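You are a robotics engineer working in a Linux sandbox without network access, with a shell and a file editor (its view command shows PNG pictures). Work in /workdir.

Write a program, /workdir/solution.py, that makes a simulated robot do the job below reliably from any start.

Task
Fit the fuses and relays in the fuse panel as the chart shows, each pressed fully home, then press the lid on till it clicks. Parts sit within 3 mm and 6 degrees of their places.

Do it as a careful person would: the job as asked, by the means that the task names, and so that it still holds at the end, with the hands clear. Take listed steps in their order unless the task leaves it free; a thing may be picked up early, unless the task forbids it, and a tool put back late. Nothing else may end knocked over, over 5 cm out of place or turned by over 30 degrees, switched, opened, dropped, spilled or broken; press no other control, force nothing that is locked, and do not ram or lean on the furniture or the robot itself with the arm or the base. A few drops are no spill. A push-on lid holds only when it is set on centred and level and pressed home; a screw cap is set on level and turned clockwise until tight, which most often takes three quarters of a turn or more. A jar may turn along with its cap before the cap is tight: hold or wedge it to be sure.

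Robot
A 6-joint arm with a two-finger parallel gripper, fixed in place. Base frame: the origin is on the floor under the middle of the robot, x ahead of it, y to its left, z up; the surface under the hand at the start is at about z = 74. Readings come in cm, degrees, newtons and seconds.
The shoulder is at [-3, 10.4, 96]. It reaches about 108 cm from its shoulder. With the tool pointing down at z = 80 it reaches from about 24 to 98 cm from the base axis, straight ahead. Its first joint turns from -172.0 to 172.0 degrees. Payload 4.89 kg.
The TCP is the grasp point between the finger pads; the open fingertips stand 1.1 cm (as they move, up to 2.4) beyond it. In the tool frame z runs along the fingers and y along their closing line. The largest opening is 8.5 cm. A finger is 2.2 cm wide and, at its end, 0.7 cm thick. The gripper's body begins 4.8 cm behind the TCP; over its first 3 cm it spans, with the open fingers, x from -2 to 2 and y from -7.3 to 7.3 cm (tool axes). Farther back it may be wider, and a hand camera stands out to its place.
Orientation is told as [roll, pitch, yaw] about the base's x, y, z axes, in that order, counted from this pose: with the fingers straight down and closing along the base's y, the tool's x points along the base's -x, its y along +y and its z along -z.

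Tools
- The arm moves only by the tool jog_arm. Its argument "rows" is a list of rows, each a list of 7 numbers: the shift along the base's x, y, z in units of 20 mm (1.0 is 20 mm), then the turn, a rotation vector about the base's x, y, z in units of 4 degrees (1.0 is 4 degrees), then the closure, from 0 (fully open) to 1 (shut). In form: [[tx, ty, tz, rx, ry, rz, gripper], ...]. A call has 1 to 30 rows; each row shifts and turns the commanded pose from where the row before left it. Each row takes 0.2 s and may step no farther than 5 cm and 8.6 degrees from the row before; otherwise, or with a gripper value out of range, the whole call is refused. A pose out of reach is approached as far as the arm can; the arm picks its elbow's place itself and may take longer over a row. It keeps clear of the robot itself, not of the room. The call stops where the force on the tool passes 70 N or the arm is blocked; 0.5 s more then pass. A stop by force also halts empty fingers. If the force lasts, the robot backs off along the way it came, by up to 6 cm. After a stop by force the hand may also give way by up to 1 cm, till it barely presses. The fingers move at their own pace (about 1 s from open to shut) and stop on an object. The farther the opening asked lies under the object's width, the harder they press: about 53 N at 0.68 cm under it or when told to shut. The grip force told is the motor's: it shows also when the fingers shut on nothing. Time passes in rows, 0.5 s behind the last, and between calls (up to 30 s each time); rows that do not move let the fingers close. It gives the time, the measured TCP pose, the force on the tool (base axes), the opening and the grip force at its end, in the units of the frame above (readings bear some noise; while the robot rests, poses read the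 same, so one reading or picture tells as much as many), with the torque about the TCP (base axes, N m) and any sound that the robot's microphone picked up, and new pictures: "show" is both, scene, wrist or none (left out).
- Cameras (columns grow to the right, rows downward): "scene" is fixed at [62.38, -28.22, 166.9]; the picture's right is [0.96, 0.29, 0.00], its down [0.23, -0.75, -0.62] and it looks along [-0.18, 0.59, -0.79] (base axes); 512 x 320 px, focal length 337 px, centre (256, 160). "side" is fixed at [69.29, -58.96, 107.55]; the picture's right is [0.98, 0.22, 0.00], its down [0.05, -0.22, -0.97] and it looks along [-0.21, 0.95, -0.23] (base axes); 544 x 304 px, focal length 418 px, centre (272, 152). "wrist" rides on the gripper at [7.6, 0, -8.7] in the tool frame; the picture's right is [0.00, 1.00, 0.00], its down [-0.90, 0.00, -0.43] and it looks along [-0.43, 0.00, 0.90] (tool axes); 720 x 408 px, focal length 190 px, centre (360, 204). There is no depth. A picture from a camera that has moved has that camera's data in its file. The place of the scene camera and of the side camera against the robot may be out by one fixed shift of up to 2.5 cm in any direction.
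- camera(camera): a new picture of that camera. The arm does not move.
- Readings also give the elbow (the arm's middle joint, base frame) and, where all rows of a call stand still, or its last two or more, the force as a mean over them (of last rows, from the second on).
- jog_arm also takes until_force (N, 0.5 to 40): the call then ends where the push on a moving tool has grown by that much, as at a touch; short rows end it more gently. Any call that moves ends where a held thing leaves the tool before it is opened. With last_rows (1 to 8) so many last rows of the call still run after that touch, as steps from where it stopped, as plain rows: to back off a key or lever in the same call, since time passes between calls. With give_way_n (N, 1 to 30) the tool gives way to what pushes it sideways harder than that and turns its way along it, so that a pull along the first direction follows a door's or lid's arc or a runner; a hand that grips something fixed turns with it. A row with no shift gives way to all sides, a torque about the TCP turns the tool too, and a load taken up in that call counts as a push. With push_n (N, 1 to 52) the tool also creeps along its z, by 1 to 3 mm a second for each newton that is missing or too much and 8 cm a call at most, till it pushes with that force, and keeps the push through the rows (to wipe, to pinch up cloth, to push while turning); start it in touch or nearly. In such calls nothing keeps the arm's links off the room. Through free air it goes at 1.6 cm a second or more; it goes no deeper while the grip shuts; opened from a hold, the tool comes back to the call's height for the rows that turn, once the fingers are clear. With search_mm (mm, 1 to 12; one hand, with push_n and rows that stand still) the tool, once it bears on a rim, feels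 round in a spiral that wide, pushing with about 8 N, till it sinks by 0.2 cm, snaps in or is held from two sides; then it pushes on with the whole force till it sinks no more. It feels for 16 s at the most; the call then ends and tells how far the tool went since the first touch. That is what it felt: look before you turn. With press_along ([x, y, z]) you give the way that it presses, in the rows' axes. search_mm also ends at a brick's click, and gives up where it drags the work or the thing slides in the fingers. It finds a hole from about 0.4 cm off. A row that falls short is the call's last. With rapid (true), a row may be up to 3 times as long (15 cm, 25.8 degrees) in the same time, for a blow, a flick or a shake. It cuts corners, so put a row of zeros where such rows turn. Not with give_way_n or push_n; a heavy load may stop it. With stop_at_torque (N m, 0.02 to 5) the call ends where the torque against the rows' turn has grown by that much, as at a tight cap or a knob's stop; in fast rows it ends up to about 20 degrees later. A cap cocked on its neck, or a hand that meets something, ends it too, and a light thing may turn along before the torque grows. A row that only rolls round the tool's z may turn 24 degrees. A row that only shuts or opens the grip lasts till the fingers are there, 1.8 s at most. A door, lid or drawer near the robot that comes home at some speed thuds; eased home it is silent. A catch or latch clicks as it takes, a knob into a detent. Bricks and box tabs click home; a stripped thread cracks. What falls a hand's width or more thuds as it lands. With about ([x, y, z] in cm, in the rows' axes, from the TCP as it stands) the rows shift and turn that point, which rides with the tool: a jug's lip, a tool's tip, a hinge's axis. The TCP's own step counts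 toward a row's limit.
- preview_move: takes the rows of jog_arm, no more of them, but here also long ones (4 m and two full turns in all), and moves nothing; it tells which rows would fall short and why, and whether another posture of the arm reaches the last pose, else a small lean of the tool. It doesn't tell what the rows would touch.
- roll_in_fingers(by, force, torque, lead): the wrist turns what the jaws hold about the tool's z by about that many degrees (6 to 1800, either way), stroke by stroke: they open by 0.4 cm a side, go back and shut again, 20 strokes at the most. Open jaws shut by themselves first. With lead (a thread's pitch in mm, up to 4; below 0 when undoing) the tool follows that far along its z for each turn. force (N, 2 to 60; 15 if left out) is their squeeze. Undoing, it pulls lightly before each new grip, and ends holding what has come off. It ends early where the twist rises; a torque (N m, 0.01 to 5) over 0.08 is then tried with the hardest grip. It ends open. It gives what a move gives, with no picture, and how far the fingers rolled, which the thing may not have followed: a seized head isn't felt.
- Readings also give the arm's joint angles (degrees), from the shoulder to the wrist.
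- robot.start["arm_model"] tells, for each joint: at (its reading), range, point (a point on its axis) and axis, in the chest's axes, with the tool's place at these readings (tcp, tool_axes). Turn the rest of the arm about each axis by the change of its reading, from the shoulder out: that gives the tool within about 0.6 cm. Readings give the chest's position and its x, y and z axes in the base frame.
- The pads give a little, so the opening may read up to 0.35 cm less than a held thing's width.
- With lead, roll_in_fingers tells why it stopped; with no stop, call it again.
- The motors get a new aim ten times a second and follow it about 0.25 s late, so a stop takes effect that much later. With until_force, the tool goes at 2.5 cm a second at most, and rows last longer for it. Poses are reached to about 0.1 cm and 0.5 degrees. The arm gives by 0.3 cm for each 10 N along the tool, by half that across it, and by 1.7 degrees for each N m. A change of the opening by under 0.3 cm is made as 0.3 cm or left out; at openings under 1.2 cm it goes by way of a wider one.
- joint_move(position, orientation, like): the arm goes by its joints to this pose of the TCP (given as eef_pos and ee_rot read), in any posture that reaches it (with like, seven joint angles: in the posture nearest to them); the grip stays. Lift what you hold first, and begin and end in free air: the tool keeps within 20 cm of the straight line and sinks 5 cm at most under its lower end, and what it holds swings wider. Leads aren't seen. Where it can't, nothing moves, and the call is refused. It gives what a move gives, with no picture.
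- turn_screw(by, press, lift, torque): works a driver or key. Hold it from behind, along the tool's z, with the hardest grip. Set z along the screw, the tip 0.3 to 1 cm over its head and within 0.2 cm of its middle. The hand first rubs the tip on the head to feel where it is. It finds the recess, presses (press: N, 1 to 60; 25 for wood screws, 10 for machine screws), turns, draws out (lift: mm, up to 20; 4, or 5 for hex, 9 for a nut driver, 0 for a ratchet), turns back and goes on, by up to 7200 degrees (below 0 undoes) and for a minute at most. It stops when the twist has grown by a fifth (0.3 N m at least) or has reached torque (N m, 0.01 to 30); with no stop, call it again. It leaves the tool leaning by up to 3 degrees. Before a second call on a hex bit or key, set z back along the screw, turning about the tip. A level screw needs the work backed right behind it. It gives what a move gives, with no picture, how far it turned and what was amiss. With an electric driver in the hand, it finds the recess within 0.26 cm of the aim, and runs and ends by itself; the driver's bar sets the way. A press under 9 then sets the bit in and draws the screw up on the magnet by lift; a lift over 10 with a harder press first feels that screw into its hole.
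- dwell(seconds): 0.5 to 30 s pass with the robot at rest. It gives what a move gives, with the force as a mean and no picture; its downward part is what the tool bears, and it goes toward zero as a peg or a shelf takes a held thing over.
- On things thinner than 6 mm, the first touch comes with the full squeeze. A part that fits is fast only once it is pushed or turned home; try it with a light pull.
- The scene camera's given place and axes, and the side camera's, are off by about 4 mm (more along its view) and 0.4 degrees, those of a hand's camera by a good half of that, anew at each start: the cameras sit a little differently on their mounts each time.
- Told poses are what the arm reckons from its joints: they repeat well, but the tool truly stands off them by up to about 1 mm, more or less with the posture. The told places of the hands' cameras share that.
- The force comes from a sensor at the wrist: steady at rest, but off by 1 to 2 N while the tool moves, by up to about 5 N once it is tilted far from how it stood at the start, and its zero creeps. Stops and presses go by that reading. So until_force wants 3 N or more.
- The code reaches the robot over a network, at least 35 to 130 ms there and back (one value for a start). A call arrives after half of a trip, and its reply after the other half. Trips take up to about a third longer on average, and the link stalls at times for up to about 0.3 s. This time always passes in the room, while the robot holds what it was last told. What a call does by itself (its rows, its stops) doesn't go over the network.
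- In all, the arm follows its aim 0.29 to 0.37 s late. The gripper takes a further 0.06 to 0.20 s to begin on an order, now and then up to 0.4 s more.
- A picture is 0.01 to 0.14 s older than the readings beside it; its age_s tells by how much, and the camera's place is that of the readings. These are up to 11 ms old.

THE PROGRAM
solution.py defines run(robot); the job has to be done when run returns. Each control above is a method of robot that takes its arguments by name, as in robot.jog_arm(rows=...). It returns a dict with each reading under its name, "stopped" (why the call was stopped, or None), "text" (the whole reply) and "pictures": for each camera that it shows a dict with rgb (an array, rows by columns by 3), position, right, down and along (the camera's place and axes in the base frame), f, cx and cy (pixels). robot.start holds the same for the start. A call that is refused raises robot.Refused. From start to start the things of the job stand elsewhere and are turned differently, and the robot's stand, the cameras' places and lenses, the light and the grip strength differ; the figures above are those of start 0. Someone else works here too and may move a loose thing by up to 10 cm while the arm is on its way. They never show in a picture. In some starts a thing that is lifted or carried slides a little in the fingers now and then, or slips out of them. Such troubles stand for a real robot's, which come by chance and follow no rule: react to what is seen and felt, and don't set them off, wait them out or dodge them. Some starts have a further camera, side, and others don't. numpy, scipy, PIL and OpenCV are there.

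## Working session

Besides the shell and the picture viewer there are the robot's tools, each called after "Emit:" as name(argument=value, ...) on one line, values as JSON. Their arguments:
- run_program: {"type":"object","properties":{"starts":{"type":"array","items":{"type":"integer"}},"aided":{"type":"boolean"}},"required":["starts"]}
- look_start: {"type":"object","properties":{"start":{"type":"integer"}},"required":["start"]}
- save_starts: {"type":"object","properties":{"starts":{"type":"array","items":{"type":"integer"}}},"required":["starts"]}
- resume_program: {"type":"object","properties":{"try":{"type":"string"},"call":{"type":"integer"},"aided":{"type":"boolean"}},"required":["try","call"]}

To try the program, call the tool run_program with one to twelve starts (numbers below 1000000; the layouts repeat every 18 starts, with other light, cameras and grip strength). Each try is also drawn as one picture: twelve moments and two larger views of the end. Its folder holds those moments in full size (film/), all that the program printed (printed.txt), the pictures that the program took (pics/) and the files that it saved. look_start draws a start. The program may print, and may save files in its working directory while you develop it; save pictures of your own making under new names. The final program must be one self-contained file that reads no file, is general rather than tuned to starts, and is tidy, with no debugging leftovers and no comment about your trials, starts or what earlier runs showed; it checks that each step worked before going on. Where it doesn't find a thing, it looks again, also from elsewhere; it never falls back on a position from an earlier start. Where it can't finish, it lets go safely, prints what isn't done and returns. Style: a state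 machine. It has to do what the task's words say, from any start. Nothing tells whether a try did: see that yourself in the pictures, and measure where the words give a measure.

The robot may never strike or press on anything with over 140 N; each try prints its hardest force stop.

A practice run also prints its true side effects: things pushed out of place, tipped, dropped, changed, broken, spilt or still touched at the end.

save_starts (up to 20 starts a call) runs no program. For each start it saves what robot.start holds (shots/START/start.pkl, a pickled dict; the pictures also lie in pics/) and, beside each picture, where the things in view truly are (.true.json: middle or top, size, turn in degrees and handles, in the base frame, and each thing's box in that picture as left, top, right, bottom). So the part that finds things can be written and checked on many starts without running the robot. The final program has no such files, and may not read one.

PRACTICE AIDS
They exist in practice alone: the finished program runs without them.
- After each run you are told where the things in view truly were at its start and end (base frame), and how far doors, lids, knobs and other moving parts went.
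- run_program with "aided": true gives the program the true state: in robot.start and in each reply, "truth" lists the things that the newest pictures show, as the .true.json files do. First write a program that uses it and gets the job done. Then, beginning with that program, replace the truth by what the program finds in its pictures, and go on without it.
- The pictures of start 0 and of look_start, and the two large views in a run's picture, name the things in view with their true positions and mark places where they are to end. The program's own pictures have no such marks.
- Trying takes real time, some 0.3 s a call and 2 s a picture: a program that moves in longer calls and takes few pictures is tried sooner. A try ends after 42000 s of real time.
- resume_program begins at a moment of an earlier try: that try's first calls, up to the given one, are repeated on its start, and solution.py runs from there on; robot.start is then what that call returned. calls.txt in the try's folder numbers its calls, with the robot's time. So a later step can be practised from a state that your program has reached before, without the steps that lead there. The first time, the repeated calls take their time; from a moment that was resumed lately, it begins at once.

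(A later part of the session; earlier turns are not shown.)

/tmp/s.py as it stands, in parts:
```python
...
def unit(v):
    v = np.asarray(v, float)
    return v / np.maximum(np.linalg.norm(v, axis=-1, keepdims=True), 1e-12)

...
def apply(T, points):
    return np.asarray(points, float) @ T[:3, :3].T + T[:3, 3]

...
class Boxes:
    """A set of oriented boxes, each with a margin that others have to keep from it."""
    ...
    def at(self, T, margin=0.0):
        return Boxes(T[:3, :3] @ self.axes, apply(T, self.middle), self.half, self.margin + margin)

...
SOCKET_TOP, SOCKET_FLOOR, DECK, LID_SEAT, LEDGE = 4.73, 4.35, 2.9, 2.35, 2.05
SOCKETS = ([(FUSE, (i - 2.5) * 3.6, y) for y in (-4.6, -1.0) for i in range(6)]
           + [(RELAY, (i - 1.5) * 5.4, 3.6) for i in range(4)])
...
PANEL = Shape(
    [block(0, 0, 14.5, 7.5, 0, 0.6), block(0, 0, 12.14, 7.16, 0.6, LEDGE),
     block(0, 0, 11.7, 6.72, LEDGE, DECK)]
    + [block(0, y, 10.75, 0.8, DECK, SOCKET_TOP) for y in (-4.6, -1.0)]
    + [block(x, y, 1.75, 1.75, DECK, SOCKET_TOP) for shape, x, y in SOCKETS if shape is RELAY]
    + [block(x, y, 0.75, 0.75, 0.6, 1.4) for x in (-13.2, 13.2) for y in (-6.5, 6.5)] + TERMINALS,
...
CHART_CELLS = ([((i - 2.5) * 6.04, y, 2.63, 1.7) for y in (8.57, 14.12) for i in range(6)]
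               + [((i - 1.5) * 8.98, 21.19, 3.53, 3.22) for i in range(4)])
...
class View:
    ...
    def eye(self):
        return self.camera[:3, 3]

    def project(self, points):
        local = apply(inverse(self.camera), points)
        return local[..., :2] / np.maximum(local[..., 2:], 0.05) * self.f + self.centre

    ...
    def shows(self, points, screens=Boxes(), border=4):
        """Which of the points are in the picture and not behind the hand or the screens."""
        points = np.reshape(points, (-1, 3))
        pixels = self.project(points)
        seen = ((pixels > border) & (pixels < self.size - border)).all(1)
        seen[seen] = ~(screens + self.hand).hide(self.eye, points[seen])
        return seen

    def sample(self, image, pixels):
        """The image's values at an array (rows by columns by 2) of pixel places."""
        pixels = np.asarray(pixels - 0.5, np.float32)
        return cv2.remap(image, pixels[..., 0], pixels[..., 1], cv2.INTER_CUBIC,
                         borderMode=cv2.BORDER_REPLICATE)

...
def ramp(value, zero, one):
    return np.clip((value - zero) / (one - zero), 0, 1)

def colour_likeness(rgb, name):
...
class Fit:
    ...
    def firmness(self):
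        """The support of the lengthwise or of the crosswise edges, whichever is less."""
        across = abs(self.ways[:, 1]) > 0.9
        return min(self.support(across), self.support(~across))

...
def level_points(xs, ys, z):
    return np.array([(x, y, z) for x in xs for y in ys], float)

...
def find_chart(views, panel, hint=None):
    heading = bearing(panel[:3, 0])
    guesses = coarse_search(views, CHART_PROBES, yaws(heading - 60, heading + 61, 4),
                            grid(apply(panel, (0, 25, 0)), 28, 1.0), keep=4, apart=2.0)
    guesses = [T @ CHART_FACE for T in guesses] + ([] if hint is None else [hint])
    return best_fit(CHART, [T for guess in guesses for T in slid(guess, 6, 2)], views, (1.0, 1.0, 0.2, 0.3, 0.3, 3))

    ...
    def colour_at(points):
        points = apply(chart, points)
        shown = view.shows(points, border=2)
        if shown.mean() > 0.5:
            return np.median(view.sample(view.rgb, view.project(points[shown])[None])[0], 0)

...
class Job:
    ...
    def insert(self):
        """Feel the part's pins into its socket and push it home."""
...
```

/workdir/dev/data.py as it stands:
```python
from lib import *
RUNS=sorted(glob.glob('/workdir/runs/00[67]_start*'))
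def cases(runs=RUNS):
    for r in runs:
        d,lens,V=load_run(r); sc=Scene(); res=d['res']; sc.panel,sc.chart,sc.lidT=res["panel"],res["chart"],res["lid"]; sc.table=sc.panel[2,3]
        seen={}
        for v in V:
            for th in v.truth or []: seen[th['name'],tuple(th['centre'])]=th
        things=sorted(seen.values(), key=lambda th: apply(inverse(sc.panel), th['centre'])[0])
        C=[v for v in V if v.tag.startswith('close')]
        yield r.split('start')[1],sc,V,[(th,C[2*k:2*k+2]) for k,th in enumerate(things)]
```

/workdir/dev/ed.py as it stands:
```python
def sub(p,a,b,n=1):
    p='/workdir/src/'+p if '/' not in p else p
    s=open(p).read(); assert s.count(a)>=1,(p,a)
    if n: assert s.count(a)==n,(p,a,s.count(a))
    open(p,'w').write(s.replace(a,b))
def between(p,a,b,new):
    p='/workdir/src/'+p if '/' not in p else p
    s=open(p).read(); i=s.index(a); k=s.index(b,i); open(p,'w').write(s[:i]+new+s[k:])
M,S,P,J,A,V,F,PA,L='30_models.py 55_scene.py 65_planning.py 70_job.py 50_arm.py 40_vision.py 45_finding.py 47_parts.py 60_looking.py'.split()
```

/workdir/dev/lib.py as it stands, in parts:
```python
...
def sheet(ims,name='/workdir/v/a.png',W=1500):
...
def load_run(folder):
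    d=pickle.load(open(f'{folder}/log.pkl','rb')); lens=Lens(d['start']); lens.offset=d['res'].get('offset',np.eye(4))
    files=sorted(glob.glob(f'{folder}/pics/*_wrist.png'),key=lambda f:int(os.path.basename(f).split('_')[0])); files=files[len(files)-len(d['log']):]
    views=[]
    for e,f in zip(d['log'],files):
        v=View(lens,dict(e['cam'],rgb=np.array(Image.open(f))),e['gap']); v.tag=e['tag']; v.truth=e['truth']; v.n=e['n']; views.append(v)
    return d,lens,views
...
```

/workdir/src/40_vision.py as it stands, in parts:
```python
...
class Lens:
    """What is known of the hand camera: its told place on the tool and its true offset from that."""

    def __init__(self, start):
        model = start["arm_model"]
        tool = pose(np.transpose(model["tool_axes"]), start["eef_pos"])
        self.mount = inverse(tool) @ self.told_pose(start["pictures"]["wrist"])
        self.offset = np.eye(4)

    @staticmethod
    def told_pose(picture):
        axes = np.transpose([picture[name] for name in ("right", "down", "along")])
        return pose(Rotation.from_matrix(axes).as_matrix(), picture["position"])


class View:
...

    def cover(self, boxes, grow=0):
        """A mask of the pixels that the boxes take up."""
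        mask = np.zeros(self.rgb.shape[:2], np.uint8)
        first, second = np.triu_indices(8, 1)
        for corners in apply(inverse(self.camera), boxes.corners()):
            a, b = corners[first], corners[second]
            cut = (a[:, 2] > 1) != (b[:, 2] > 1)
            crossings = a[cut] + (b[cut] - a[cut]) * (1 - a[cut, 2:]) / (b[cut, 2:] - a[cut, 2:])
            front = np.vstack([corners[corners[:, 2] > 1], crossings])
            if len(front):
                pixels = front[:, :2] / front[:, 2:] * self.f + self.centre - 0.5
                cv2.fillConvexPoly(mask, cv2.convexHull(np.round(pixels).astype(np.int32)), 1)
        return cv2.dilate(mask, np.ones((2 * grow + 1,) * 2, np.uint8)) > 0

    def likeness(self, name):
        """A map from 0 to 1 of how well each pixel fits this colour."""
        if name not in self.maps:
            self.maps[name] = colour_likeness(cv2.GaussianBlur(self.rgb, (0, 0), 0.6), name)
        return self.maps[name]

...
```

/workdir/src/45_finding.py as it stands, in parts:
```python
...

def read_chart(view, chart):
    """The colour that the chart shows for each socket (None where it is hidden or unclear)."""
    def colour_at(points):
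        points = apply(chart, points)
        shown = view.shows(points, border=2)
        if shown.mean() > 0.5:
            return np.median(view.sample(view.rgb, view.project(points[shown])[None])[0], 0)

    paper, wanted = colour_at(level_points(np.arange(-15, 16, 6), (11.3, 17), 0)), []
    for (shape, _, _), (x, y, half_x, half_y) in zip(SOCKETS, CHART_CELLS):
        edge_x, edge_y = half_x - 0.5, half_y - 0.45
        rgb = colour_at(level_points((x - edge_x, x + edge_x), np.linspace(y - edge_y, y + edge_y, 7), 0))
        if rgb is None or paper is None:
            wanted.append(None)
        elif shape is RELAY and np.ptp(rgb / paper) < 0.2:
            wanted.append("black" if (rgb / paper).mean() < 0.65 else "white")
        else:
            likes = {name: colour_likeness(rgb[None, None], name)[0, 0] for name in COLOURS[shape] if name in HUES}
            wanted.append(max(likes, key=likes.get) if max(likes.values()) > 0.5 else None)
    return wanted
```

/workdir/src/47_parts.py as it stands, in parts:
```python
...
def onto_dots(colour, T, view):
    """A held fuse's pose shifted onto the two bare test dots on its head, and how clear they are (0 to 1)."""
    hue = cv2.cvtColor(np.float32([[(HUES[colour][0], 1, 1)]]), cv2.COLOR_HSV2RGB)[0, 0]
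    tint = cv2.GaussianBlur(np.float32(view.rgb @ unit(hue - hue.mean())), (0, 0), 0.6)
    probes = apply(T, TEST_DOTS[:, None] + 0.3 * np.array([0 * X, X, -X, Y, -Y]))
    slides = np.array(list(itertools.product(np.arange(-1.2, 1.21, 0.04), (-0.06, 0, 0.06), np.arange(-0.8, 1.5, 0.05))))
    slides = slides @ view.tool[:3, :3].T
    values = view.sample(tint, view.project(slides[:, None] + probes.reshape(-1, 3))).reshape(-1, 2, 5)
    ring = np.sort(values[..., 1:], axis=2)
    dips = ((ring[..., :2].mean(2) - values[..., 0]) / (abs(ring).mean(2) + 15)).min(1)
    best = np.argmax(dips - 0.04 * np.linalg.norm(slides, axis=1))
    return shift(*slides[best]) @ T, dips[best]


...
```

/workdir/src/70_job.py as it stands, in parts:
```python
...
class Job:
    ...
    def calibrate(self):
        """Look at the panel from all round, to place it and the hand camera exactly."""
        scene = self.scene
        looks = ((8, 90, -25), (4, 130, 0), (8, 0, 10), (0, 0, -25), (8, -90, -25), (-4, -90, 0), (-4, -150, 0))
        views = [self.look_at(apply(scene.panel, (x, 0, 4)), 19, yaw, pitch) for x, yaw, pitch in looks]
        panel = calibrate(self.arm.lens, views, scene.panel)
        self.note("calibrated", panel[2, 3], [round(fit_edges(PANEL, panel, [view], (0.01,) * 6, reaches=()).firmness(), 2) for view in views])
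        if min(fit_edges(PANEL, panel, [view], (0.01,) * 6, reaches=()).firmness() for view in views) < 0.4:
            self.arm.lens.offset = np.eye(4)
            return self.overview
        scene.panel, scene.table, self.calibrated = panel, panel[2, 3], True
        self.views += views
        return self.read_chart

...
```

```bash
cd /workdir && cat dev/tail_log.py dev/tail_run.py dev/opt.py dev/st.py dev/lib.py dev/ed.py dev/tr.sh dev/sum.py dev/g_col.py; ls runs | tail -30
```

```text
import pickle, time
np.set_printoptions(precision=2, suppress=True, linewidth=160)
LOG = []
class Spy:
    def __init__(s, robot): s.r = robot; s.start = robot.start; s.Refused = robot.Refused; s.n = 0; s.last = robot.start; s.gap = robot.start['finger_gap']; s.pics = 0; s.clock = 0
    def __getattr__(s, name):
        def call(**k):
            o = getattr(s.r, name)(**k); s.n += 1; s.last = o; s.clock = o.get('clock', s.clock); s.gap = o.get('finger_gap', s.gap)
            if 'wrist' in o['pictures']:
                s.pics += 1; LOG.append(dict(n=s.n, pic=s.pics, gap=s.gap, cam={k: v for k, v in o['pictures']['wrist'].items() if k != 'rgb'}, truth=o.get('truth'), tag=TAG[0]))
            return o
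        return call
TAG = ['']

import os, io, sys, traceback
G = globals()
class Pk(pickle.Pickler):
    def persistent_id(s, o):
        if isinstance(o, (type, Shape)):
            for k, v in G.items():
                if v is o and (isinstance(o, Shape) or o.__module__ == Shape.__module__): return k
        if isinstance(o, Spy): return 'ROBOT'
class Un(pickle.Unpickler):
    def persistent_load(s, k): return G[k]
View.__getstate__ = lambda v: dict(vars(v), rgb=v.rgb.astype(np.uint8), maps={})
View.__setstate__ = lambda v, d: vars(v).update(d, rgb=d['rgb'].astype(np.float32))
OUT = open('trace.txt', 'w')
def say(*a):
    print(*[round(float(x), 2) if isinstance(x, (float, np.floating)) else x for x in a], file=OUT, flush=True)
def snap(job, state, robot):
    with open(f'state_{robot.n}.pkl', 'wb') as f: Pk(f).dump((job, state))
def note(job, *a): say('   ', *a)
Job.note = note
def mark(job): say('   mark', job.arm.robot.n); snap(job, None, job.arm.robot)
Job.mark = mark
_follow = Arm.follow
def follow(arm, poses, rest=2, **k):
    r = _follow(arm, poses, rest, **k)
    extra = [l for l in arm.robot.last['text'].split('\n') if not l.startswith(('clock', 'eef_pos', 'ee_rot', 'contact_force', 'torque', 'finger_gap', 'grasp_force', 'joint angles', 'elbow', 'chest', 'mean force', 'truth', 'joints allow', 'stops so far'))]
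    if any(extra): say('      call', arm.robot.n, ' | '.join(extra).replace('the force on the tool changed by as much as was asked','touch').replace('; the commanded pose now lies on the row\'s line, as far along as the tool got','')[:400], arm.force)
    return r
Arm.follow = follow
def run(robot):
    global ROBOT
    ROBOT = robot = Spy(robot); t0 = time.time(); job = None
    try:
        if 'arm_model' in robot.start and robot.start['clock'] < 0.1: job = Job(robot); state = job.overview
        else:
            job, state = Un(open(RESUME, 'rb')).load(); robot.n = int(RESUME.split('_')[-1][:-4])
            if 'eef_pos' in robot.start: job.arm.read(robot.start)
            state = resumed(job, state)
        while state and not STOP(job, robot):
            TAG[0] = state.__name__
            if state.__name__ in SNAP: snap(job, state, robot)
            p = job.part
            say(f'{robot.n} pic {robot.pics} t {robot.clock} {state.__name__}', *([p.name, 'set', p.setbacks, 'mv', p.moves] if p and state.__name__ != 'choose' else []))
            state = STEP(job, state)
    except Exception:
        say(traceback.format_exc()); print(traceback.format_exc()[-700:])
    finally:
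        pickle.dump(dict(log=LOG, start=START(robot), res=dict(offset=job.arm.lens.offset, panel=job.scene.panel, chart=job.scene.chart, lid=job.scene.lid and job.scene.lid.pose)), open('log.pkl', 'wb'))
        print('calls', robot.n, 'pics', robot.pics, 'wall', round(time.time() - t0), 'cpu', round(time.process_time()))
def START(robot): return robot.start if 'arm_model' in robot.start and 'wrist' in robot.start['pictures'] else pickle.load(open(os.path.dirname(RESUME) + '/log.pkl', 'rb'))['start']
def STEP(job, state): return job.step(state)
def resumed(job, state): return state
def STOP(job, robot): return False
SNAP = ('choose', 'find_lid')
RESUME = ''
def STOP(job, robot): return robot.clock > 5000
from lib import *
import lib
class Spy: pass
class Un(pickle.Unpickler):
    def persistent_load(s,k): return None if k=='ROBOT' else getattr(lib,k)
lib.View.__setstate__=lambda v,d: vars(v).update(d,rgb=d['rgb'].astype(np.float32))
lib.Job.note=lambda j,*a: print('  ',*a)
def state(run,n):
    f=glob.glob(f'/workdir/runs/{run}*/state_{n}.pkl')[0]
    return Un(open(f,'rb')).load()[0]
import glob,pickle,json,time,sys,os
__name__='lib'
for _f in sorted(glob.glob('/workdir/src/*.py')): exec(compile(open(_f).read(),_f,'exec'))
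np.set_printoptions(precision=2,suppress=True,linewidth=160)
def overlay(view,items,S=2,crop=None,pad=20):
    im=np.ascontiguousarray(view.rgb[...,::-1]).astype(np.uint8)
    pts=[]
    for shape,T,col in items:
        P=apply(T,shape.points); s=view.shows(P,shape.solid.at(T)); pts.append((view.project(P[s]),col))
    o=np.zeros(2,int)
    if crop is not None:
        if crop is True:
            A=np.vstack([p for p,_ in pts])
            if not len(A): return np.zeros((10,10,3),np.uint8)
            lo,hi=A.min(0)-pad,A.max(0)+pad
        else: c=view.project(crop); lo,hi=c-pad,c+pad
        o=np.clip(lo,0,view.size-2).astype(int); e=np.maximum(np.clip(hi,0,view.size).astype(int),o+2); im=im[o[1]:e[1],o[0]:e[0]]
    im=cv2.resize(im,None,fx=S,fy=S,interpolation=cv2.INTER_CUBIC)
    for p,col in pts:
        for q in (p-o)*S: cv2.circle(im,(int(q[0]),int(q[1])),1 if S>=3 else 0,col,-1)
    return im
def label(im,t):
    im=np.ascontiguousarray(im); cv2.putText(im,t,(2,12),0,0.42,(0,0,0),3); cv2.putText(im,t,(2,12),0,0.42,(255,255,255),1); return im
def sheet(ims,name='/workdir/v/a.png',W=1500):
    rows=[];row=[];w=0
    for im in ims:
        im=im[:,:W]
        if w+im.shape[1]>W and row: rows.append(row);row=[];w=0
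        row.append(im);w+=im.shape[1]+2
    rows.append(row)
    H=sum(max(i.shape[0] for i in r)+2 for r in rows); out=np.full((H,W+4,3),255,np.uint8);y=0
    for r in rows:
        x=0
        for i in r: out[y:y+i.shape[0],x:x+i.shape[1]]=i;x+=i.shape[1]+2
        y+=max(i.shape[0] for i in r)+2
    cv2.imwrite(name,out)
def xyyaw(T): return np.r_[T[:3,3],bearing(T[:3,0])]
from PIL import Image
def load_run(folder):
    d=pickle.load(open(f'{folder}/log.pkl','rb')); lens=Lens(d['start']); lens.offset=d['res'].get('offset',np.eye(4))
    files=sorted(glob.glob(f'{folder}/pics/*_wrist.png'),key=lambda f:int(os.path.basename(f).split('_')[0])); files=files[len(files)-len(d['log']):]
    views=[]
    for e,f in zip(d['log'],files):
        v=View(lens,dict(e['cam'],rgb=np.array(Image.open(f))),e['gap']); v.tag=e['tag']; v.truth=e['truth']; v.n=e['n']; views.append(v)
    return d,lens,views
def true_pose(t):
    sh=FUSE if 'fuse' in t['name'] else RELAY
    return sh,shift(*t['centre'])@turn(Z,t['yaw']-(90 if sh is RELAY else 0))@turn(X,t['tilt'])@shift(z=-(sh.size[2]-sh.pin_length)/2)
def sub(p,a,b,n=1):
    p='/workdir/src/'+p if '/' not in p else p
    s=open(p).read(); assert s.count(a)>=1,(p,a)
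    if n: assert s.count(a)==n,(p,a,s.count(a))
    open(p,'w').write(s.replace(a,b))
def between(p,a,b,new):
    p='/workdir/src/'+p if '/' not in p else p
    s=open(p).read(); i=s.index(a); k=s.index(b,i); open(p,'w').write(s[:i]+new+s[k:])
M,S,P,J,A,V,F,PA,L='30_models.py 55_scene.py 65_planning.py 70_job.py 50_arm.py 40_vision.py 45_finding.py 47_parts.py 60_looking.py'.split()
#!/bin/bash
# tr.sh RUN START [grep pattern]: shortened trace
cut -c1-${W:-200} /workdir/runs/$1_start$2/trace.txt | sed -e 's/; the commanded pose is now the measured one//; s/the tool went since the first touch/went/; s/stopped in row [0-9]*: //g; s/stops so far: [0-9]*, the hardest at [0-9]* N *|* *//; s/it sank and bears again, or is held from two sides/SANK/; s/  */ /g; s/\[ /[/g'
import sys,glob,re,collections,numpy as np
np.set_printoptions(precision=2,suppress=True)
vec=lambda s:[float(x) for x in re.search(r'\[([^\]]*)\]',s).group(1).split()]
S=collections.defaultdict(list)
for r in sorted(glob.glob(f'/workdir/runs/{sys.argv[1]}_start*'),key=lambda r:int(r.split('start')[1])):
    L=open(r+'/trace.txt').read().split('\n'); c=collections.Counter(); kind=''; worst={}
    for l in L:
        m=re.match(r'(\d+) pic \d+ t \S+ (\w+)(?: (\w+) (\w+) set (\d+) mv (\d+))?',l)
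        if m:
            c[m[2]]+=1; st=m[2]; kind=m[4] or kind
            if m[5] and (int(m[5])>2 or int(m[6])>3): worst[m[3]+' '+m[4]]=(int(m[5]),int(m[6]))
            continue
        w=l.split()
        if not w: continue
        if w[0] in('sought','pushed','touch') or w[0]=='rack': S[kind,' '.join(w[:2]) if w[1]=='touch' else w[0]].append(vec(l))
        if w[0]=='seated': S[w[2],'seated'].append([float(w[3]),float(w[4])])
        if w[0]=='hold': S[kind,'hold '+st].append(vec(l)+[float(w[-2])])
        if w[0]=='key' and kind=='relay': S[kind,'key'].append([float(w[1])])
        if w[0]=='blocked:': c['!'+' '.join(w[1:6])]+=1
        if w[0]=='pressed': c['pressed']+=1
    print(r.split('/')[-1],' '.join(f'{k}:{v}' for k,v in c.items() if k not in('choose','overview','calibrate','read_chart','finish','recover','take_lid','check_lid') or v>1 and k not in('choose','recover')),worst)
if len(sys.argv)>2:
  for k,v in sorted(S.items()):
    v=np.array(v); print(k,len(v),'med',np.median(v,0),'min',v.min(0),'max',v.max(0))
from lib import *
import multiprocessing as mp
cv2.setNumThreads(1)
def med(v,P,scr=Boxes()):
    s=v.shows(P,scr)
    return np.median(v.sample(v.rgb,v.project(P[s])[None])[0],0) if s.mean()>.5 else None
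def one(r):
    d=pickle.load(open(f'{r}/log.pkl','rb')); lens=Lens(d['start']); lens.offset=d['res']['offset']; P=d['res']['panel']; C=d['res']['chart']
    files=sorted(glob.glob(f'{r}/pics/*_wrist.png'),key=lambda f:int(os.path.basename(f).split('_')[0])); files=files[len(files)-len(d['log']):]
    out=dict(run=r[-11:],paper=[],deck=[],rack=[],parts=[])
    for k,(e,f) in enumerate(zip(d['log'],files)):
        if not(k<21 or e['tag']=='inspect' and k%3==0): continue
        v=View(lens,dict(e['cam'],rgb=np.array(Image.open(f))),e['gap'])
        if e['tag']=='read_chart': out['paper'].append(med(v,apply(C,level_points(np.arange(-15, 16, 6), (11.3, 17), 0))))
        if e['tag']=='calibrate':
            out['deck'].append(med(v,apply(P,level_points(np.arange(-10,11,1),(1.0,6.0),DECK)),PANEL.solid.at(P)[3:]))
            out['rack'].append(med(v,apply(P,level_points((21,23,25,27,29),(-3.4,0,3.4),RACK_TOP))))
        if e['tag'] in('survey','inspect'):
            for t in e['truth'] or []:
                if t['name'].endswith(('fuse','relay')) and abs(t['centre'][2]-(74.4 if 'fuse' in t['name'] else 75.4))<0.05:
                    c=np.array(t['centre'])+Z*(0.45 if 'fuse' in t['name'] else 1.4)
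                    if np.linalg.norm(c-v.eye)<34 and v.shows(c+level_points((-1,1),(-1,1),0),PANEL.solid.at(P)).all():
                        out['parts'].append((t['name'],v.sample(v.rgb,v.project(c[None])[None])[0,0],np.median(v.rgb[:220].reshape(-1,3)[::37],0)))
    return out
def work(rs,q): q.put([one(r) for r in rs])
if __name__=='__main__' or 1:
  R=[r for r in sorted(glob.glob('/workdir/runs/01[3456]_start*')) if not r.endswith(('014_start13','014_start11','015_start44'))]
  q=mp.Queue(); ps=[mp.Process(target=work,args=(R[k::2],q)) for k in (0,1)]; [p.start() for p in ps]
  D=sorted(q.get()+q.get(),key=lambda o:o['run']); pickle.dump(D,open('col.pkl','wb'))
  for o in D:
    f=lambda L:(lambda m:np.r_[m[0]/m[1],m[2]/m[1],m[1]])(np.median([x for x in L if x is not None] or [np.ones(3)],0))
    print(o['run'],'paper',f(o['paper']),'deck',f(o['deck']),'rack',f(o['rack']),'black',f([p[1] for p in o['parts'] if p[0]=='black relay']),'table',f([p[2] for p in o['parts']]))
014_start18
014_start26
014_start4
014_start6
014_start7
014_start9
015_start13
015_start16
015_start17
015_start19
015_start20
015_start21
015_start23
015_start26
015_start29
015_start31
015_start36
015_start44
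016_start19
016_start22
016_start24
016_start25
016_start27
016_start28
016_start30
016_start32
016_start37
016_start39
016_start44
016_start62
```

```bash
cd /workdir && cut -c1-170 runs/016_start32/trace.txt | grep -v "^ *\(hold\|line up\|rack\|touch\|sought\|pushed\|seated\)" | head -150
```

```text
0 pic 0 t 0 overview
    overview 0.65 0.66
    lid 0.73 0.7 [-25.94  25.32  -0.05]
6 pic 3 t 11.1 calibrate
    calibrated 73.99 [0.79, 0.69, 0.66, 0.69, 0.75, 0.72, 0.72]
20 pic 10 t 51.6 read_chart
    chart 0.87 [-0.32 -0.07  0.17]
22 pic 11 t 69.4 read_chart
    chart 0.86 [-0.02  0.02  0.05]
24 pic 12 t 73.1 survey
    lid 0.79 0.74 [-25.84  25.26   0.02]
    found green fuse 0.58 [-6. 12.]
40 pic 20 t 103.0 choose
40 pic 20 t 103.0 inspect blue fuse set 0 mv 0
    refit 1 0.72 0.73 [14.43  4.67  1.  ] [-0.51  0.86 -0.  ]
42 pic 21 t 135.3 take blue fuse set 0 mv 0
42 pic 21 t 135.3 choose
42 pic 21 t 135.3 inspect blue fuse set 1 mv 0
    refit 2 0.56 0.38 [14.39  4.6   1.12] [-0.5   0.87 -0.  ]
46 pic 23 t 149.6 take blue fuse set 1 mv 0
46 pic 23 t 149.6 drag blue fuse set 2 mv 0
    drag [-1.04 -3.86  0.  ] 0.0
      call 49 stopped in row 13: touch [0.2 0.4 0.4]
51 pic 23 t 173.8 choose
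51 pic 23 t 173.8 inspect blue fuse set 2 mv 0
    refit 2 0.73 0.69 [16.42  2.91  0.44] [-0.45  0.89 -0.  ]
55 pic 25 t 181.5 take blue fuse set 2 mv 0
    refit 3 0.79 0.9 [16.4   2.92  0.44] [-0.45  0.89 -0.  ]
    grasp lay 2 5.28 0.31 0.0
63 pic 26 t 208.5 lay blue fuse set 2 mv 1
69 pic 27 t 223.0 choose
69 pic 27 t 223.0 inspect blue fuse set 2 mv 1
    refit 2 0.75 0.87 [ 10.17 -15.13   0.45] [-0.65 -0.76  0.  ]
73 pic 29 t 230.9 take blue fuse set 2 mv 1
    refit 3 0.71 0.65 [ 10.16 -15.13   0.44] [-0.65 -0.76  0.  ]
    grasp stand 0 4.12 -0.39 40.0
80 pic 30 t 251.3 stand blue fuse set 2 mv 2
      call 85 stopped in row 16: touch [ 2.3 -0.9  1.3]
88 pic 31 t 268.8 choose
88 pic 31 t 268.8 inspect blue fuse set 2 mv 2
    refit 2 0.56 0.5 [28.82 -5.15  2.82] [0. 0. 1.]
93 pic 33 t 280.7 take blue fuse set 2 mv 2
    key 1
    refit 3 0.56 0.54 [28.82 -5.14  2.81] [0. 0. 1.]
    key 1
    grasp insert 1 2.09 1.76 0.0
101 pic 34 t 302.0 insert blue fuse set 2 mv 3
   mark 106
      call 107 the tool went since the first touch: [-0.05, 0.06, -1.14] | heard: snap | stopped in row 3: it sank and bears again, or is held from two sides; the command
      call 108 stopped in row 10: touch [-0.2 -0.5  3.7]
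110 pic 35 t 323.6 confirm blue fuse set 2 mv 3
112 pic 36 t 329.3 choose
112 pic 36 t 329.3 inspect yellow fuse set 0 mv 0
    refit 1 0.83 0.84 [ 0.62 11.69  0.44] [ 0.24 -0.97  0.  ]
114 pic 37 t 333.0 take yellow fuse set 0 mv 0
    refit 2 0.8 0.76 [ 0.64 11.68  0.44] [ 0.23 -0.97  0.  ]
    grasp lay 0 4.12 1.21 0.0
121 pic 38 t 349.6 lay yellow fuse set 0 mv 1
127 pic 39 t 361.7 choose
127 pic 39 t 361.7 inspect yellow fuse set 0 mv 1
    refit 1 0.84 0.84 [  9.97 -15.08   0.45] [-0.65 -0.76  0.  ]
129 pic 40 t 363.2 take yellow fuse set 0 mv 1
    refit 2 0.72 0.6 [  9.97 -15.08   0.45] [-0.65 -0.76  0.  ]
    grasp stand 0 4.12 -0.38 40.0
136 pic 41 t 378.5 stand yellow fuse set 0 mv 2
      call 139 stopped in row 3: the held thing left the tool; the commanded pose is now the measured one [-1.01 -0.5  -1.9 ]
    blocked: stopped in row 3: the held thing left the tool; the commanded pose is now the measured one 
139 pic 42 t 385.6 recover yellow fuse set 0 mv 2
140 pic 42 t 386.5 dropped yellow fuse set 0 mv 2
141 pic 42 t 388.4 search yellow fuse set 0 mv 2
    search 0.58 [21.23 -5.1   2.84]
147 pic 45 t 402.3 choose
147 pic 45 t 402.3 inspect yellow fuse set 1 mv 2
    refit 2 0.6 0.58 [21.22 -5.09  2.81] [0. 0. 1.]
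151 pic 47 t 411.0 take yellow fuse set 1 mv 2
    key 1
    refit 3 0.62 0.67 [21.22 -5.1   2.82] [0. 0. 1.]
    key 1
    grasp insert 1 2.09 1.75 0.0
158 pic 48 t 431.3 insert yellow fuse set 1 mv 3
   mark 163
      call 164 the tool went since the first touch: [-0.01, -0.01, -0.9] | heard: snap | stopped in row 3: it sank and bears again, or is held from two sides; the command
      call 165 stopped in row 10: touch [0.8 0.5 2. ]
167 pic 49 t 452.3 confirm yellow fuse set 1 mv 3
169 pic 50 t 458.0 choose
169 pic 50 t 458.0 inspect green fuse set 0 mv 0
    refit 1 0.57 0.58 [-5.63 11.76  0.44] [ 0.99 -0.12 -0.  ]
    refit 2 0.47 0.38 [-5.61 11.74  0.44] [ 0.99 -0.13 -0.  ]
173 pic 52 t 466.7 search green fuse set 0 mv 0
179 pic 55 t 479.5 choose
179 pic 55 t 479.5 inspect blue fuse set 0 mv 0
    refit 1 0.53 0.54 [ 0.75 -9.72  0.45] [-0.78  0.63 -0.  ]
    refit 2 0.47 0.42 [ 0.78 -9.71  0.45] [-0.77  0.63 -0.  ]
183 pic 57 t 488.2 search blue fuse set 0 mv 0
    search 0.71 [ 0.79 -9.73  0.45]
189 pic 60 t 501.5 choose
189 pic 60 t 501.5 inspect blue fuse set 1 mv 0
    refit 2 0.59 0.47 [ 0.78 -9.74  0.45] [-0.78  0.63 -0.  ]
193 pic 62 t 511.0 take blue fuse set 1 mv 0
    refit 3 0.58 0.55 [ 0.78 -9.74  0.45] [-0.78  0.63 -0.  ]
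    grasp lay 2 4.63 0.75 0.0
200 pic 63 t 531.4 lay blue fuse set 1 mv 1
      call 204 stopped in row 13: touch [0.3 0.2 0.2]
207 pic 64 t 546.1 choose
207 pic 64 t 546.1 inspect blue fuse set 1 mv 1
    refit 2 0.65 0.64 [ 10.03 -15.04   0.45] [-0.65 -0.76  0.  ]
211 pic 66 t 554.6 take blue fuse set 1 mv 1
    refit 3 0.62 0.63 [ 10.01 -15.04   0.44] [-0.65 -0.76  0.  ]
    grasp stand 0 4.12 -0.39 40.0
218 pic 67 t 574.2 stand blue fuse set 1 mv 2
      call 222 stopped in row 8: touch [-0.9  0.  -0.3]
      call 223 the tool went since the first touch: [0.27, 0.43, -1.07] | stopped in row 3: it sank and bears again, or is held from two sides; the commanded pose is now 
    blocked: the fingers lost their hold 
226 pic 69 t 591.3 recover blue fuse set 1 mv 2
227 pic 69 t 592.3 dropped blue fuse set 1 mv 2
228 pic 69 t 594.2 search blue fuse set 1 mv 2
234 pic 72 t 608.7 choose
234 pic 72 t 608.7 inspect yellow fuse set 0 mv 0
    refit 1 0.95 0.96 [13.13 11.41  0.44] [ 1.    0.08 -0.  ]
236 pic 73 t 612.2 take yellow fuse set 0 mv 0
    refit 2 0.37 -0.23 [13.12 11.41  0.44] [ 1.    0.08 -0.  ]
238 pic 74 t 619.6 choose
238 pic 74 t 619.6 inspect yellow fuse set 1 mv 0
    refit 2 -0.11 -0.01 [12.34 11.47  2.34] [0. 0. 1.]
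242 pic 76 t 631.0 search yellow fuse set 1 mv 0
    search 0.85 [ 8.14 13.81  0.44]
248 pic 79 t 643.7 choose
248 pic 79 t 643.7 inspect yellow fuse set 2 mv 0
    refit 2 0.87 0.82 [ 8.15 13.8   0.44] [ 1.    0.05 -0.  ]
252 pic 81 t 652.3 take yellow fuse set 2 mv 0
    refit 3 0.86 0.86 [ 8.16 13.79  0.44] [ 1.    0.05 -0.  ]
    grasp lay 2 4.63 0.67 0.0
259 pic 82 t 670.1 lay yellow fuse set 2 mv 1
      call 263 stopped in row 13: touch [ 0.3 -0.1  0.7]
266 pic 83 t 686.0 choose
266 pic 83 t 686.0 inspect yellow fuse set 2 mv 1
    refit 2 0.83 0.89 [ 10.1  -15.09   0.45] [-0.65 -0.76  0.  ]
270 pic 85 t 696.5 take yellow fuse set 2 mv 1
    refit 3 0.73 0.56 [ 10.09 -15.1    0.45] [-0.65 -0.76  0.  ]
    grasp stand 0 4.12 -0.39 40.0
277 pic 86 t 715.3 stand yellow fuse set 2 mv 2
      call 282 stopped in row 8: touch [ 1.3 -0.2  0.1]
      call 283 the tool went since the first touch: [0.1, 0.16, 0.0] [ 0.6  -0.09  7.68]
286 pic 87 t 749.7 choose
286 pic 87 t 749.7 inspect yellow fuse set 2 mv 2
    refit 2 0.63 0.63 [28.77 -5.11  2.72] [0. 0. 1.]
291 pic 89 t 762.5 take yellow fuse set 2 mv 2
    key 1
    refit 3 0.61 0.6 [28.79 -5.12  2.78] [0. 0. 1.]
    key 1
```

```bash
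cd /workdir/dev && cat > /tmp/w1.py <<'E'
import sys; sys.path.insert(0,'/workdir/dev')
from lib import *
ims=[]
for r in ('016_start32','016_start28'):
    d,lens,views=load_run('/workdir/runs/'+r); P=d['res']['panel']
    def med(v):
        p=apply(P,level_points(np.arange(-10,11,1),(1.0,6.0),DECK)); s=v.shows(p,PANEL.solid.at(P)[3:])
        return v.sample(v.rgb,v.project(p[s])[None])[0] if s.any() else np.zeros((0,3))
    deck=np.median(np.vstack([med(v) for v in views if v.tag=='calibrate']),0); g=deck.mean()/deck; print(r,deck,g)
    for v in [v for v in views if v.tag=='survey'][1:8:4]:
        ims.append(v.rgb[...,::-1].astype(np.uint8)); w=v.rgb*(1+(g-1)*ramp(v.rgb,255,210)); ims.append(np.clip(w,0,255)[...,::-1].astype(np.uint8))
sheet(ims,W=1450)
E
OMP_NUM_THREADS=1 python3 /tmp/w1.py
```

```text
016_start32 [115.55 105.41  90.94] [0.9  0.99 1.14]
016_start28 [104.8   92.86  81.52] [0.89 1.   1.14]
```

View /workdir/v/a.png

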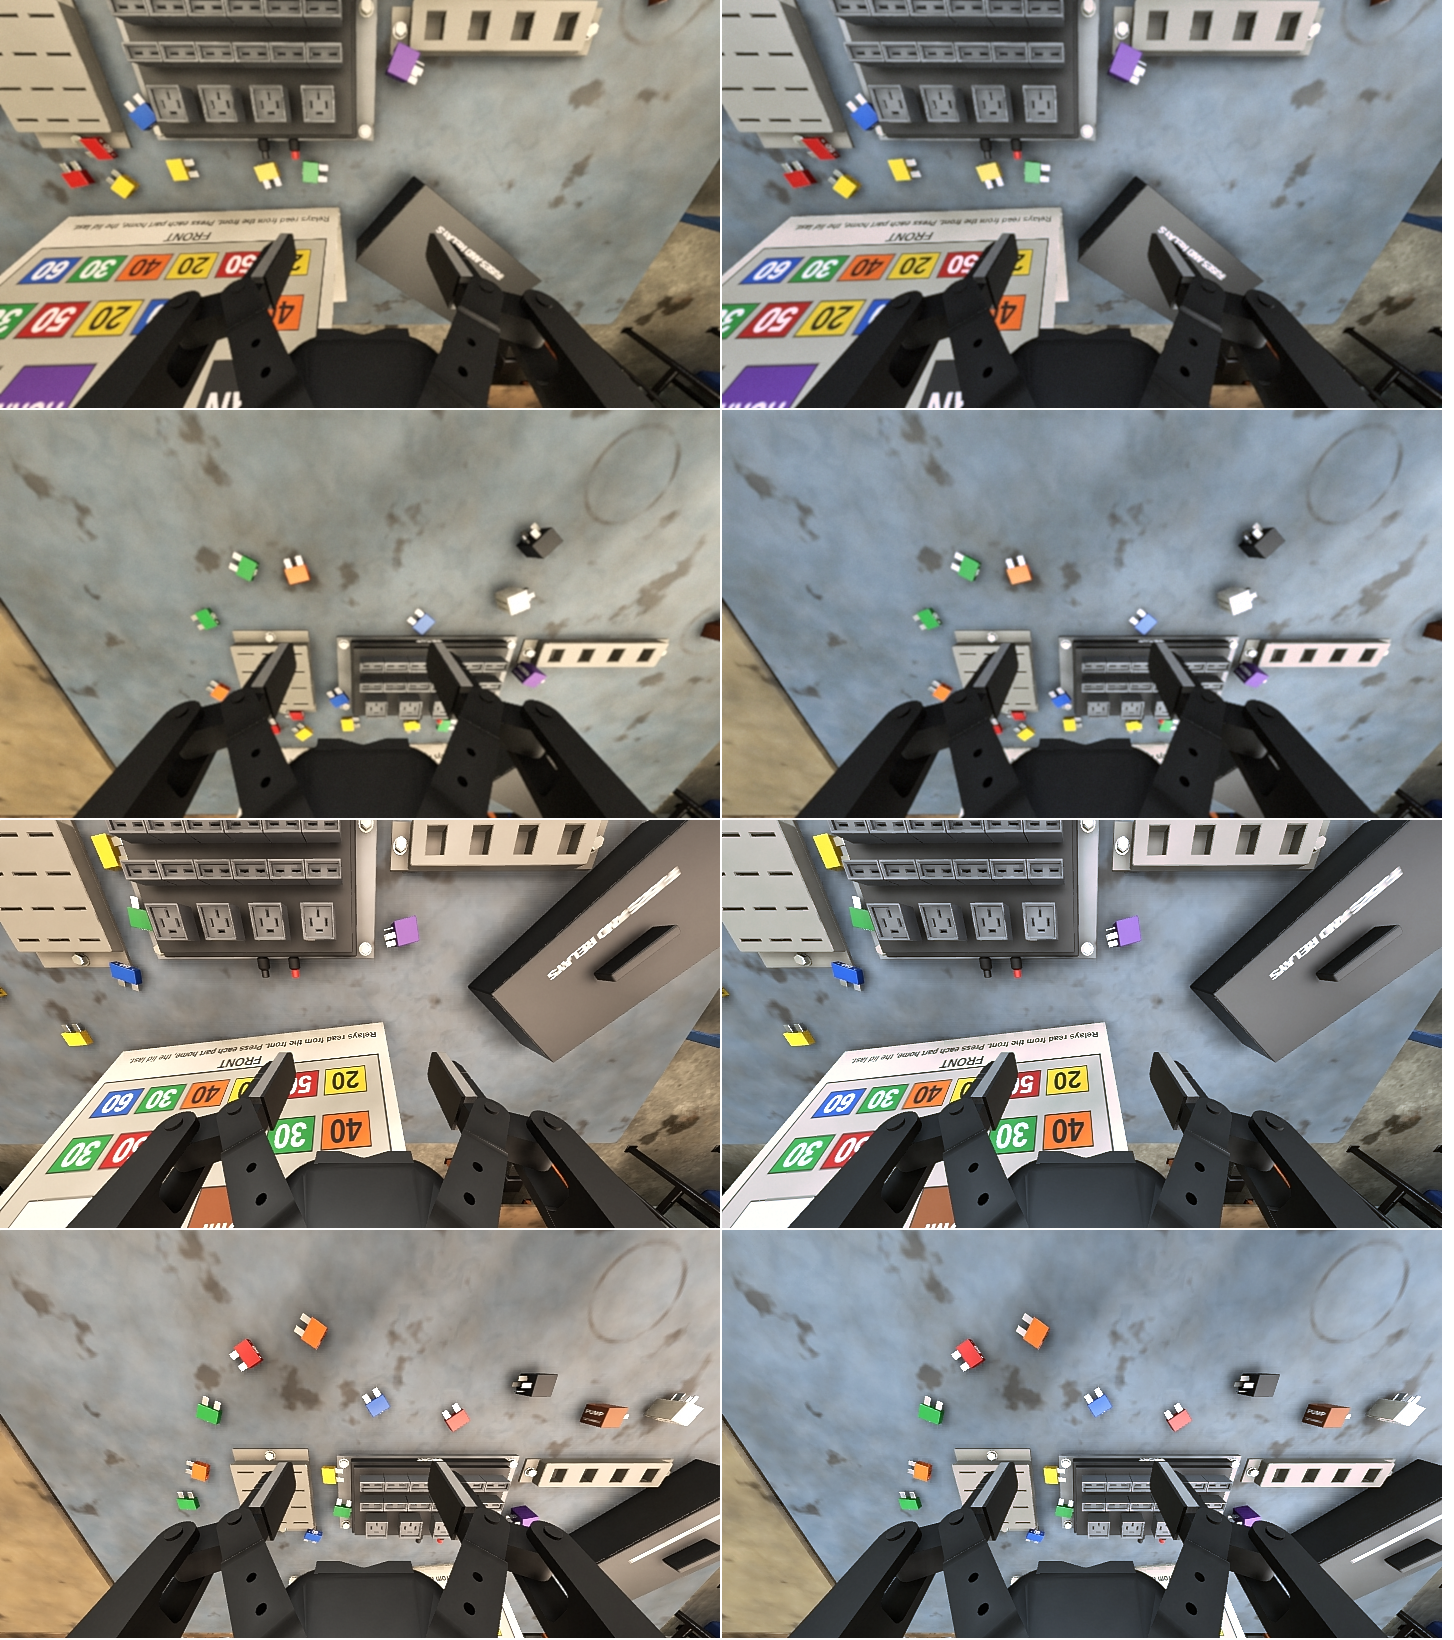

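```bash
cd /workdir/dev && cat t_parts.py t_chart.py; cat t_survey.py; du -sh ../runs; df -h /workdir | tail -1
```

```text
from data import *
from multiprocessing import Pool
def one(r):
  out=[];ims=[];E=[]
  for name,sc,V,P in cases([r]):
    scr=sc.fixtures()+LID.solid.at(sc.lidT)
    for th,vs2 in P:
      for vs in (vs2[:1],vs2[1:],vs2):
        sh,T0=true_pose(th); col=th['name'].split()[0]
        spot=np.array(th['centre'])+(0.3,-0.3,0); spot[2]=sc.table+0.7*sh.size[1]
        T,s=fit_part(sh,col,vs,spot,sc.table,scr)
        c=apply(T,(0,0,(sh.size[2]-sh.pin_length)/2)); e=c-th['centre']; tilt=angle_between(T[:3,2],Z)
        dy=wrap(bearing(T[:3,2])-bearing(T0[:3,2]))
        E.append([*e,dy,tilt-th['tilt'],s,len(vs)])
        if abs(e).max()>0.25 or abs(tilt-th["tilt"])>4 or s<0.55:
            out.append(f"{name} {len(vs)} {th['name']} {e} "+'dyaw %.0f tilt %.0f/%d s %.2f'%(dy,tilt,th['tilt'],s))
            ims+=[label(overlay(v,[(sh,T,(255,0,255))],3,c,30),f'{name} {col} {s:.2f}') for v in vs]
  return out,ims,E
E=[];ims=[]
cv2.setNumThreads(1)
import multiprocessing as mp
def work(rs,q): q.put([one(r) for r in rs])
q=mp.Queue(); ps=[mp.Process(target=work,args=(RUNS[k::2],q)) for k in (0,1)]; [p.start() for p in ps]
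for o,i,e in q.get()+q.get(): print('\n'.join(o)); ims+=i; E+=e
E=np.array(E); print(len(E),np.median(E,0),np.percentile(abs(E),90,axis=0),E[:,5].min())
if ims: sheet(ims)
from lib import *
import multiprocessing as mp
cv2.setNumThreads(1)
TRUE='yellow red yellow orange green blue orange green blue yellow red green black brown purple white'.split()
def one(r):
    d=pickle.load(open(f'{r}/log.pkl','rb')); lens=Lens(d['start'])
    files=sorted(glob.glob(f'{r}/pics/*_wrist.png'),key=lambda f:int(os.path.basename(f).split('_')[0])); files=files[len(files)-len(d['log']):]
    V=[(e['tag'],View(lens,dict(e['cam'],rgb=np.array(Image.open(f))),e['gap'])) for e,f in list(zip(d['log'],files))[:14]]
    P=d['res']['panel']; t=time.time()
    ov=find_chart([v for t_,v in V[:3]],P); t=time.time()-t
    lens.offset=d['res']['offset']; out=''
    for tag,v in V:
        if tag=='read_chart':
            f=find_chart([v],P,ov.pose); w=read_chart(v,f.pose)
            out+=f" | {f.firmness():.2f} {apply(inverse(f.pose),ov.pose[:3,3])} {'ok' if w==TRUE else [(a,b) for a,b in zip(w,TRUE) if a!=b]}"
    return f"{r[-11:]} ov {ov.firmness():.2f} t {t:.1f}"+out
def work(rs,q): q.put([one(r) for r in rs])
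if __name__=='__main__':
  R=sorted(sum([glob.glob(f'/workdir/runs/{a}') for a in sys.argv[1:] or ['01[345]_start*']],[]))
  q=mp.Queue(); ps=[mp.Process(target=work,args=(R[k::2],q)) for k in (0,1)]; [p.start() for p in ps]
  print('\n'.join(sorted(q.get()+q.get())))
from data import *
for name,sc,V,P in cases():
    scr=sc.fixtures()+LID.solid.at(sc.lid); t=time.time(); vs=[v for v in V if not v.tag.startswith('close')]
    out=[]
    for sh in (FUSE,RELAY):
        for col in COLOURS[sh]:
            ths=[th for th,_ in P if th['name'].startswith(col)]
            F=find_parts(sh,col,vs,sc.panel[:3,3],sc.table,scr,len(ths)); s=''
            hit=set()
            for T,sure in F:
                c=apply(T,(0,0,(sh.size[2]-sh.pin_length)/2)); k=int(np.argmin([np.linalg.norm(c-th['centre']) for th,_ in P])); th=P[k][0]; e=np.linalg.norm(c-th['centre'])
                if e<1.5 and th['name'].startswith(col): s+=' %.2f%s'%(sure,'' if e<0.35 else '(e%.1f)'%e)+('D' if k in hit else ''); hit.add(k)
                elif sure>0.3: s+=' [%.2f %s]'%(sure,th['name'] if e<1.5 else apply(inverse(sc.panel),c).round())
            out.append(col+s+(' MISS' if len(hit)<len(ths) else ''))
    print(name,'%.0fs'%(time.time()-t),' | '.join(out))
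9.8G	../runs
/dev/vda        252G   12G   70G  14% /
```

```bash
cd /workdir/dev && python3 - <<'E'
from ed import *
sub(V,'''    """What is known of the hand camera: its told place on the tool and its true offset from that."""
''','''    """What is known of the hand camera: its told place on the tool, its true offset from that, its colour cast."""
''')
sub(V,'''        self.offset = np.eye(4)

    @staticmethod''','''        self.offset, self.gains = np.eye(4), np.ones(3)

    def balanced(self, rgb):
        """These colours without the cast; a channel that is near its top value has lost it already."""
        return np.float32(rgb * (1 + (self.gains - 1) * ramp(rgb, 255, 210)))

    @staticmethod''')
sub(V,'''colour_likeness(cv2.GaussianBlur(self.rgb, (0, 0), 0.6), name)''','''colour_likeness(self.lens.balanced(cv2.GaussianBlur(self.rgb, (0, 0), 0.6)), name)''')
sub(V,'''    def cover(self, boxes, grow=0):''','''    def colour_at(self, points, screens=Boxes()):
        """The middling colour at these points (None if most of them are hidden)."""
        shown = self.shows(points, screens, 2)
        if shown.mean() > 0.5:
            return self.lens.balanced(np.median(self.sample(self.rgb, self.project(points[shown])[None])[0], 0))

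    def cover(self, boxes, grow=0):''')
between(F,'def read_chart(view, chart):','''        if rgb is None or paper is None:''','''def balance_white(lens, views, panel):
    """Measure the colour cast on the panel's grey deck."""
    lens.gains = np.ones(3)
    strips = [apply(panel, level_points(np.arange(-10, 11), (y,), DECK)) for y in (1.0, 6.0)]
    greys = [view.colour_at(strip, PANEL.solid.at(panel)[3:]) for view in views for strip in strips]
    greys = [grey / grey.mean() for grey in greys if grey is not None]
    if greys:
        lens.gains = 1 / np.median(greys, 0)


def read_chart(view, chart):
    """The colour that the chart shows for each socket (None where it is hidden or unclear)."""
    paper, wanted = view.colour_at(apply(chart, level_points(np.arange(-15, 16, 6), (11.3, 17), 0))), []
    for (shape, _, _), (x, y, half_x, half_y) in zip(SOCKETS, CHART_CELLS):
        edge_x, edge_y = half_x - 0.5, half_y - 0.45
        edges = level_points((x - edge_x, x + edge_x), np.linspace(y - edge_y, y + edge_y, 7), 0)
        rgb = view.colour_at(apply(chart, edges))
''')
sub(J,'''        scene.panel, scene.table, self.calibrated = panel, panel[2, 3], True
''','''        balance_white(self.arm.lens, views, panel)
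        scene.panel, scene.table, self.calibrated = panel, panel[2, 3], True
''')
sub(PA,'np.float32(view.rgb @ unit(hue - hue.mean()))','np.float32(view.lens.balanced(view.rgb) @ unit(hue - hue.mean()))')
sub('/workdir/dev/tail_run.py','res=dict(offset=job.arm.lens.offset,','res=dict(gains=job.arm.lens.gains, offset=job.arm.lens.offset,')
sub('/workdir/dev/lib.py',"""    return d,lens,views""","""    cal=[v for v in views if v.tag=='calibrate'][-7:]
    if 'gains' in d['res']: lens.gains=d['res']['gains']
    elif cal: balance_white(lens,cal,d['res']['panel'])
    return d,lens,views""")
sub('/workdir/dev/lib.py',"def load_run(folder):","def load_run(folder,most=9999):")
sub('/workdir/dev/lib.py',"for e,f in zip(d['log'],files):","for e,f in list(zip(d['log'],files))[:most]:")
E
cat > t_wb.py <<'E'
from lib import *
import multiprocessing as mp
cv2.setNumThreads(1)
TRUE='yellow red yellow orange green blue orange green blue yellow red green black brown purple white'.split()
def one(r):
    d,lens,V=load_run(r,30); P=d['res']['panel']
    out=f"{r[-11:]} {lens.gains}"
    for v in V:
        if v.tag=='read_chart':
            f=find_chart([v],P,d['res']['chart']); w=read_chart(v,f.pose)
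            out+=f" | {f.firmness():.2f} {'ok' if w==TRUE else [(a,b) for a,b in zip(w,TRUE) if a!=b]}"
    return out
def work(rs,q): q.put([one(r) for r in rs])
R=sorted(sum([glob.glob(f'/workdir/runs/{a}') for a in sys.argv[1:] or ['01[3456]_start*']],[]))
q=mp.Queue(); ps=[mp.Process(target=work,args=(R[k::2],q)) for k in (0,1)]; [p.start() for p in ps]
print('\n'.join(sorted(q.get()+q.get())))
E
time OMP_NUM_THREADS=1 python3 t_wb.py
```

```text
/013_start0 [0.98 0.98 1.05] | 0.91 ok
/013_start1 [0.95 0.98 1.08] | 0.90 ok
/013_start2 [0.97 0.96 1.08] | 0.92 ok
/013_start3 [1.03 0.98 0.99] | 0.90 ok
/013_start5 [0.89 0.99 1.14] | 0.91 ok
/013_start8 [0.97 0.99 1.05] | 0.90 ok
/014_start4 [0.99 0.98 1.04] | 0.90 ok
/014_start6 [0.92 1.   1.1 ] | 0.91 ok
/014_start7 [0.98 1.   1.02] | 0.90 ok
/014_start9 [0.99 0.96 1.05] | 0.91 ok
014_start10 [0.97 0.98 1.06] | 0.90 ok
014_start11 [0.92 0.99 1.12] | 0.91 ok
014_start12 [1.01 0.98 1.01] | 0.91 ok
014_start13 [0.99 0.98 1.03] | 0.91 ok
014_start14 [0.98 0.98 1.04] | 0.91 ok
014_start15 [1.03 0.99 0.98] | 0.90 ok
014_start18 [0.95 0.98 1.08] | 0.92 ok
014_start26 [0.96 0.99 1.06] | 0.90 ok
015_start13 [1.   0.98 1.03] | 0.91 ok
015_start16 [1.   0.98 1.02] | 0.91 ok
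015_start17 [0.93 0.99 1.09] | 0.91 ok
015_start19 [0.95 0.98 1.09] | 0.89 ok
015_start20 [1.   1.   1.01] | 0.90 ok
015_start21 [0.97 0.99 1.04] | 0.89 ok
015_start23 [0.97 0.98 1.05] | 0.91 ok
015_start26 [0.96 0.99 1.05] | 0.90 ok | 0.90 ok
015_start29 [0.95 0.97 1.09] | 0.90 ok
015_start31 [0.93 1.   1.07] | 0.91 ok
015_start36 [1.04 0.99 0.97] | 0.91 ok
015_start44 [0.92 1.   1.1 ] | 0.91 ok | 0.89 ok | 0.88 ok | 0.90 ok
016_start19 [0.95 0.97 1.09] | 0.90 ok | 0.89 ok
016_start22 [1.01 0.98 1.01] | 0.91 ok | 0.91 ok
016_start24 [0.97 0.99 1.04] | 0.91 ok | 0.90 ok
016_start25 [0.96 0.97 1.08] | 0.91 ok | 0.90 ok
016_start27 [0.93 0.99 1.09] | 0.90 ok | 0.88 ok
016_start28 [0.89 1.   1.14] | 0.90 ok | 0.89 ok
016_start30 [0.94 1.   1.08] | 0.92 ok | 0.91 ok
016_start32 [0.9  0.98 1.15] | 0.87 ok | 0.86 ok
016_start37 [0.97 0.98 1.07] | 0.91 ok | 0.89 ok
016_start39 [1.01 0.98 1.  ] | 0.91 ok | 0.91 ok
016_start44 [0.92 1.   1.1 ] | 0.90 ok | 0.90 ok
016_start62 [1.06 1.01 0.93] | 0.90 ok | 0.91 ok
real	0m34.973s
user	1m1.815s
sys	0m1.641s
```

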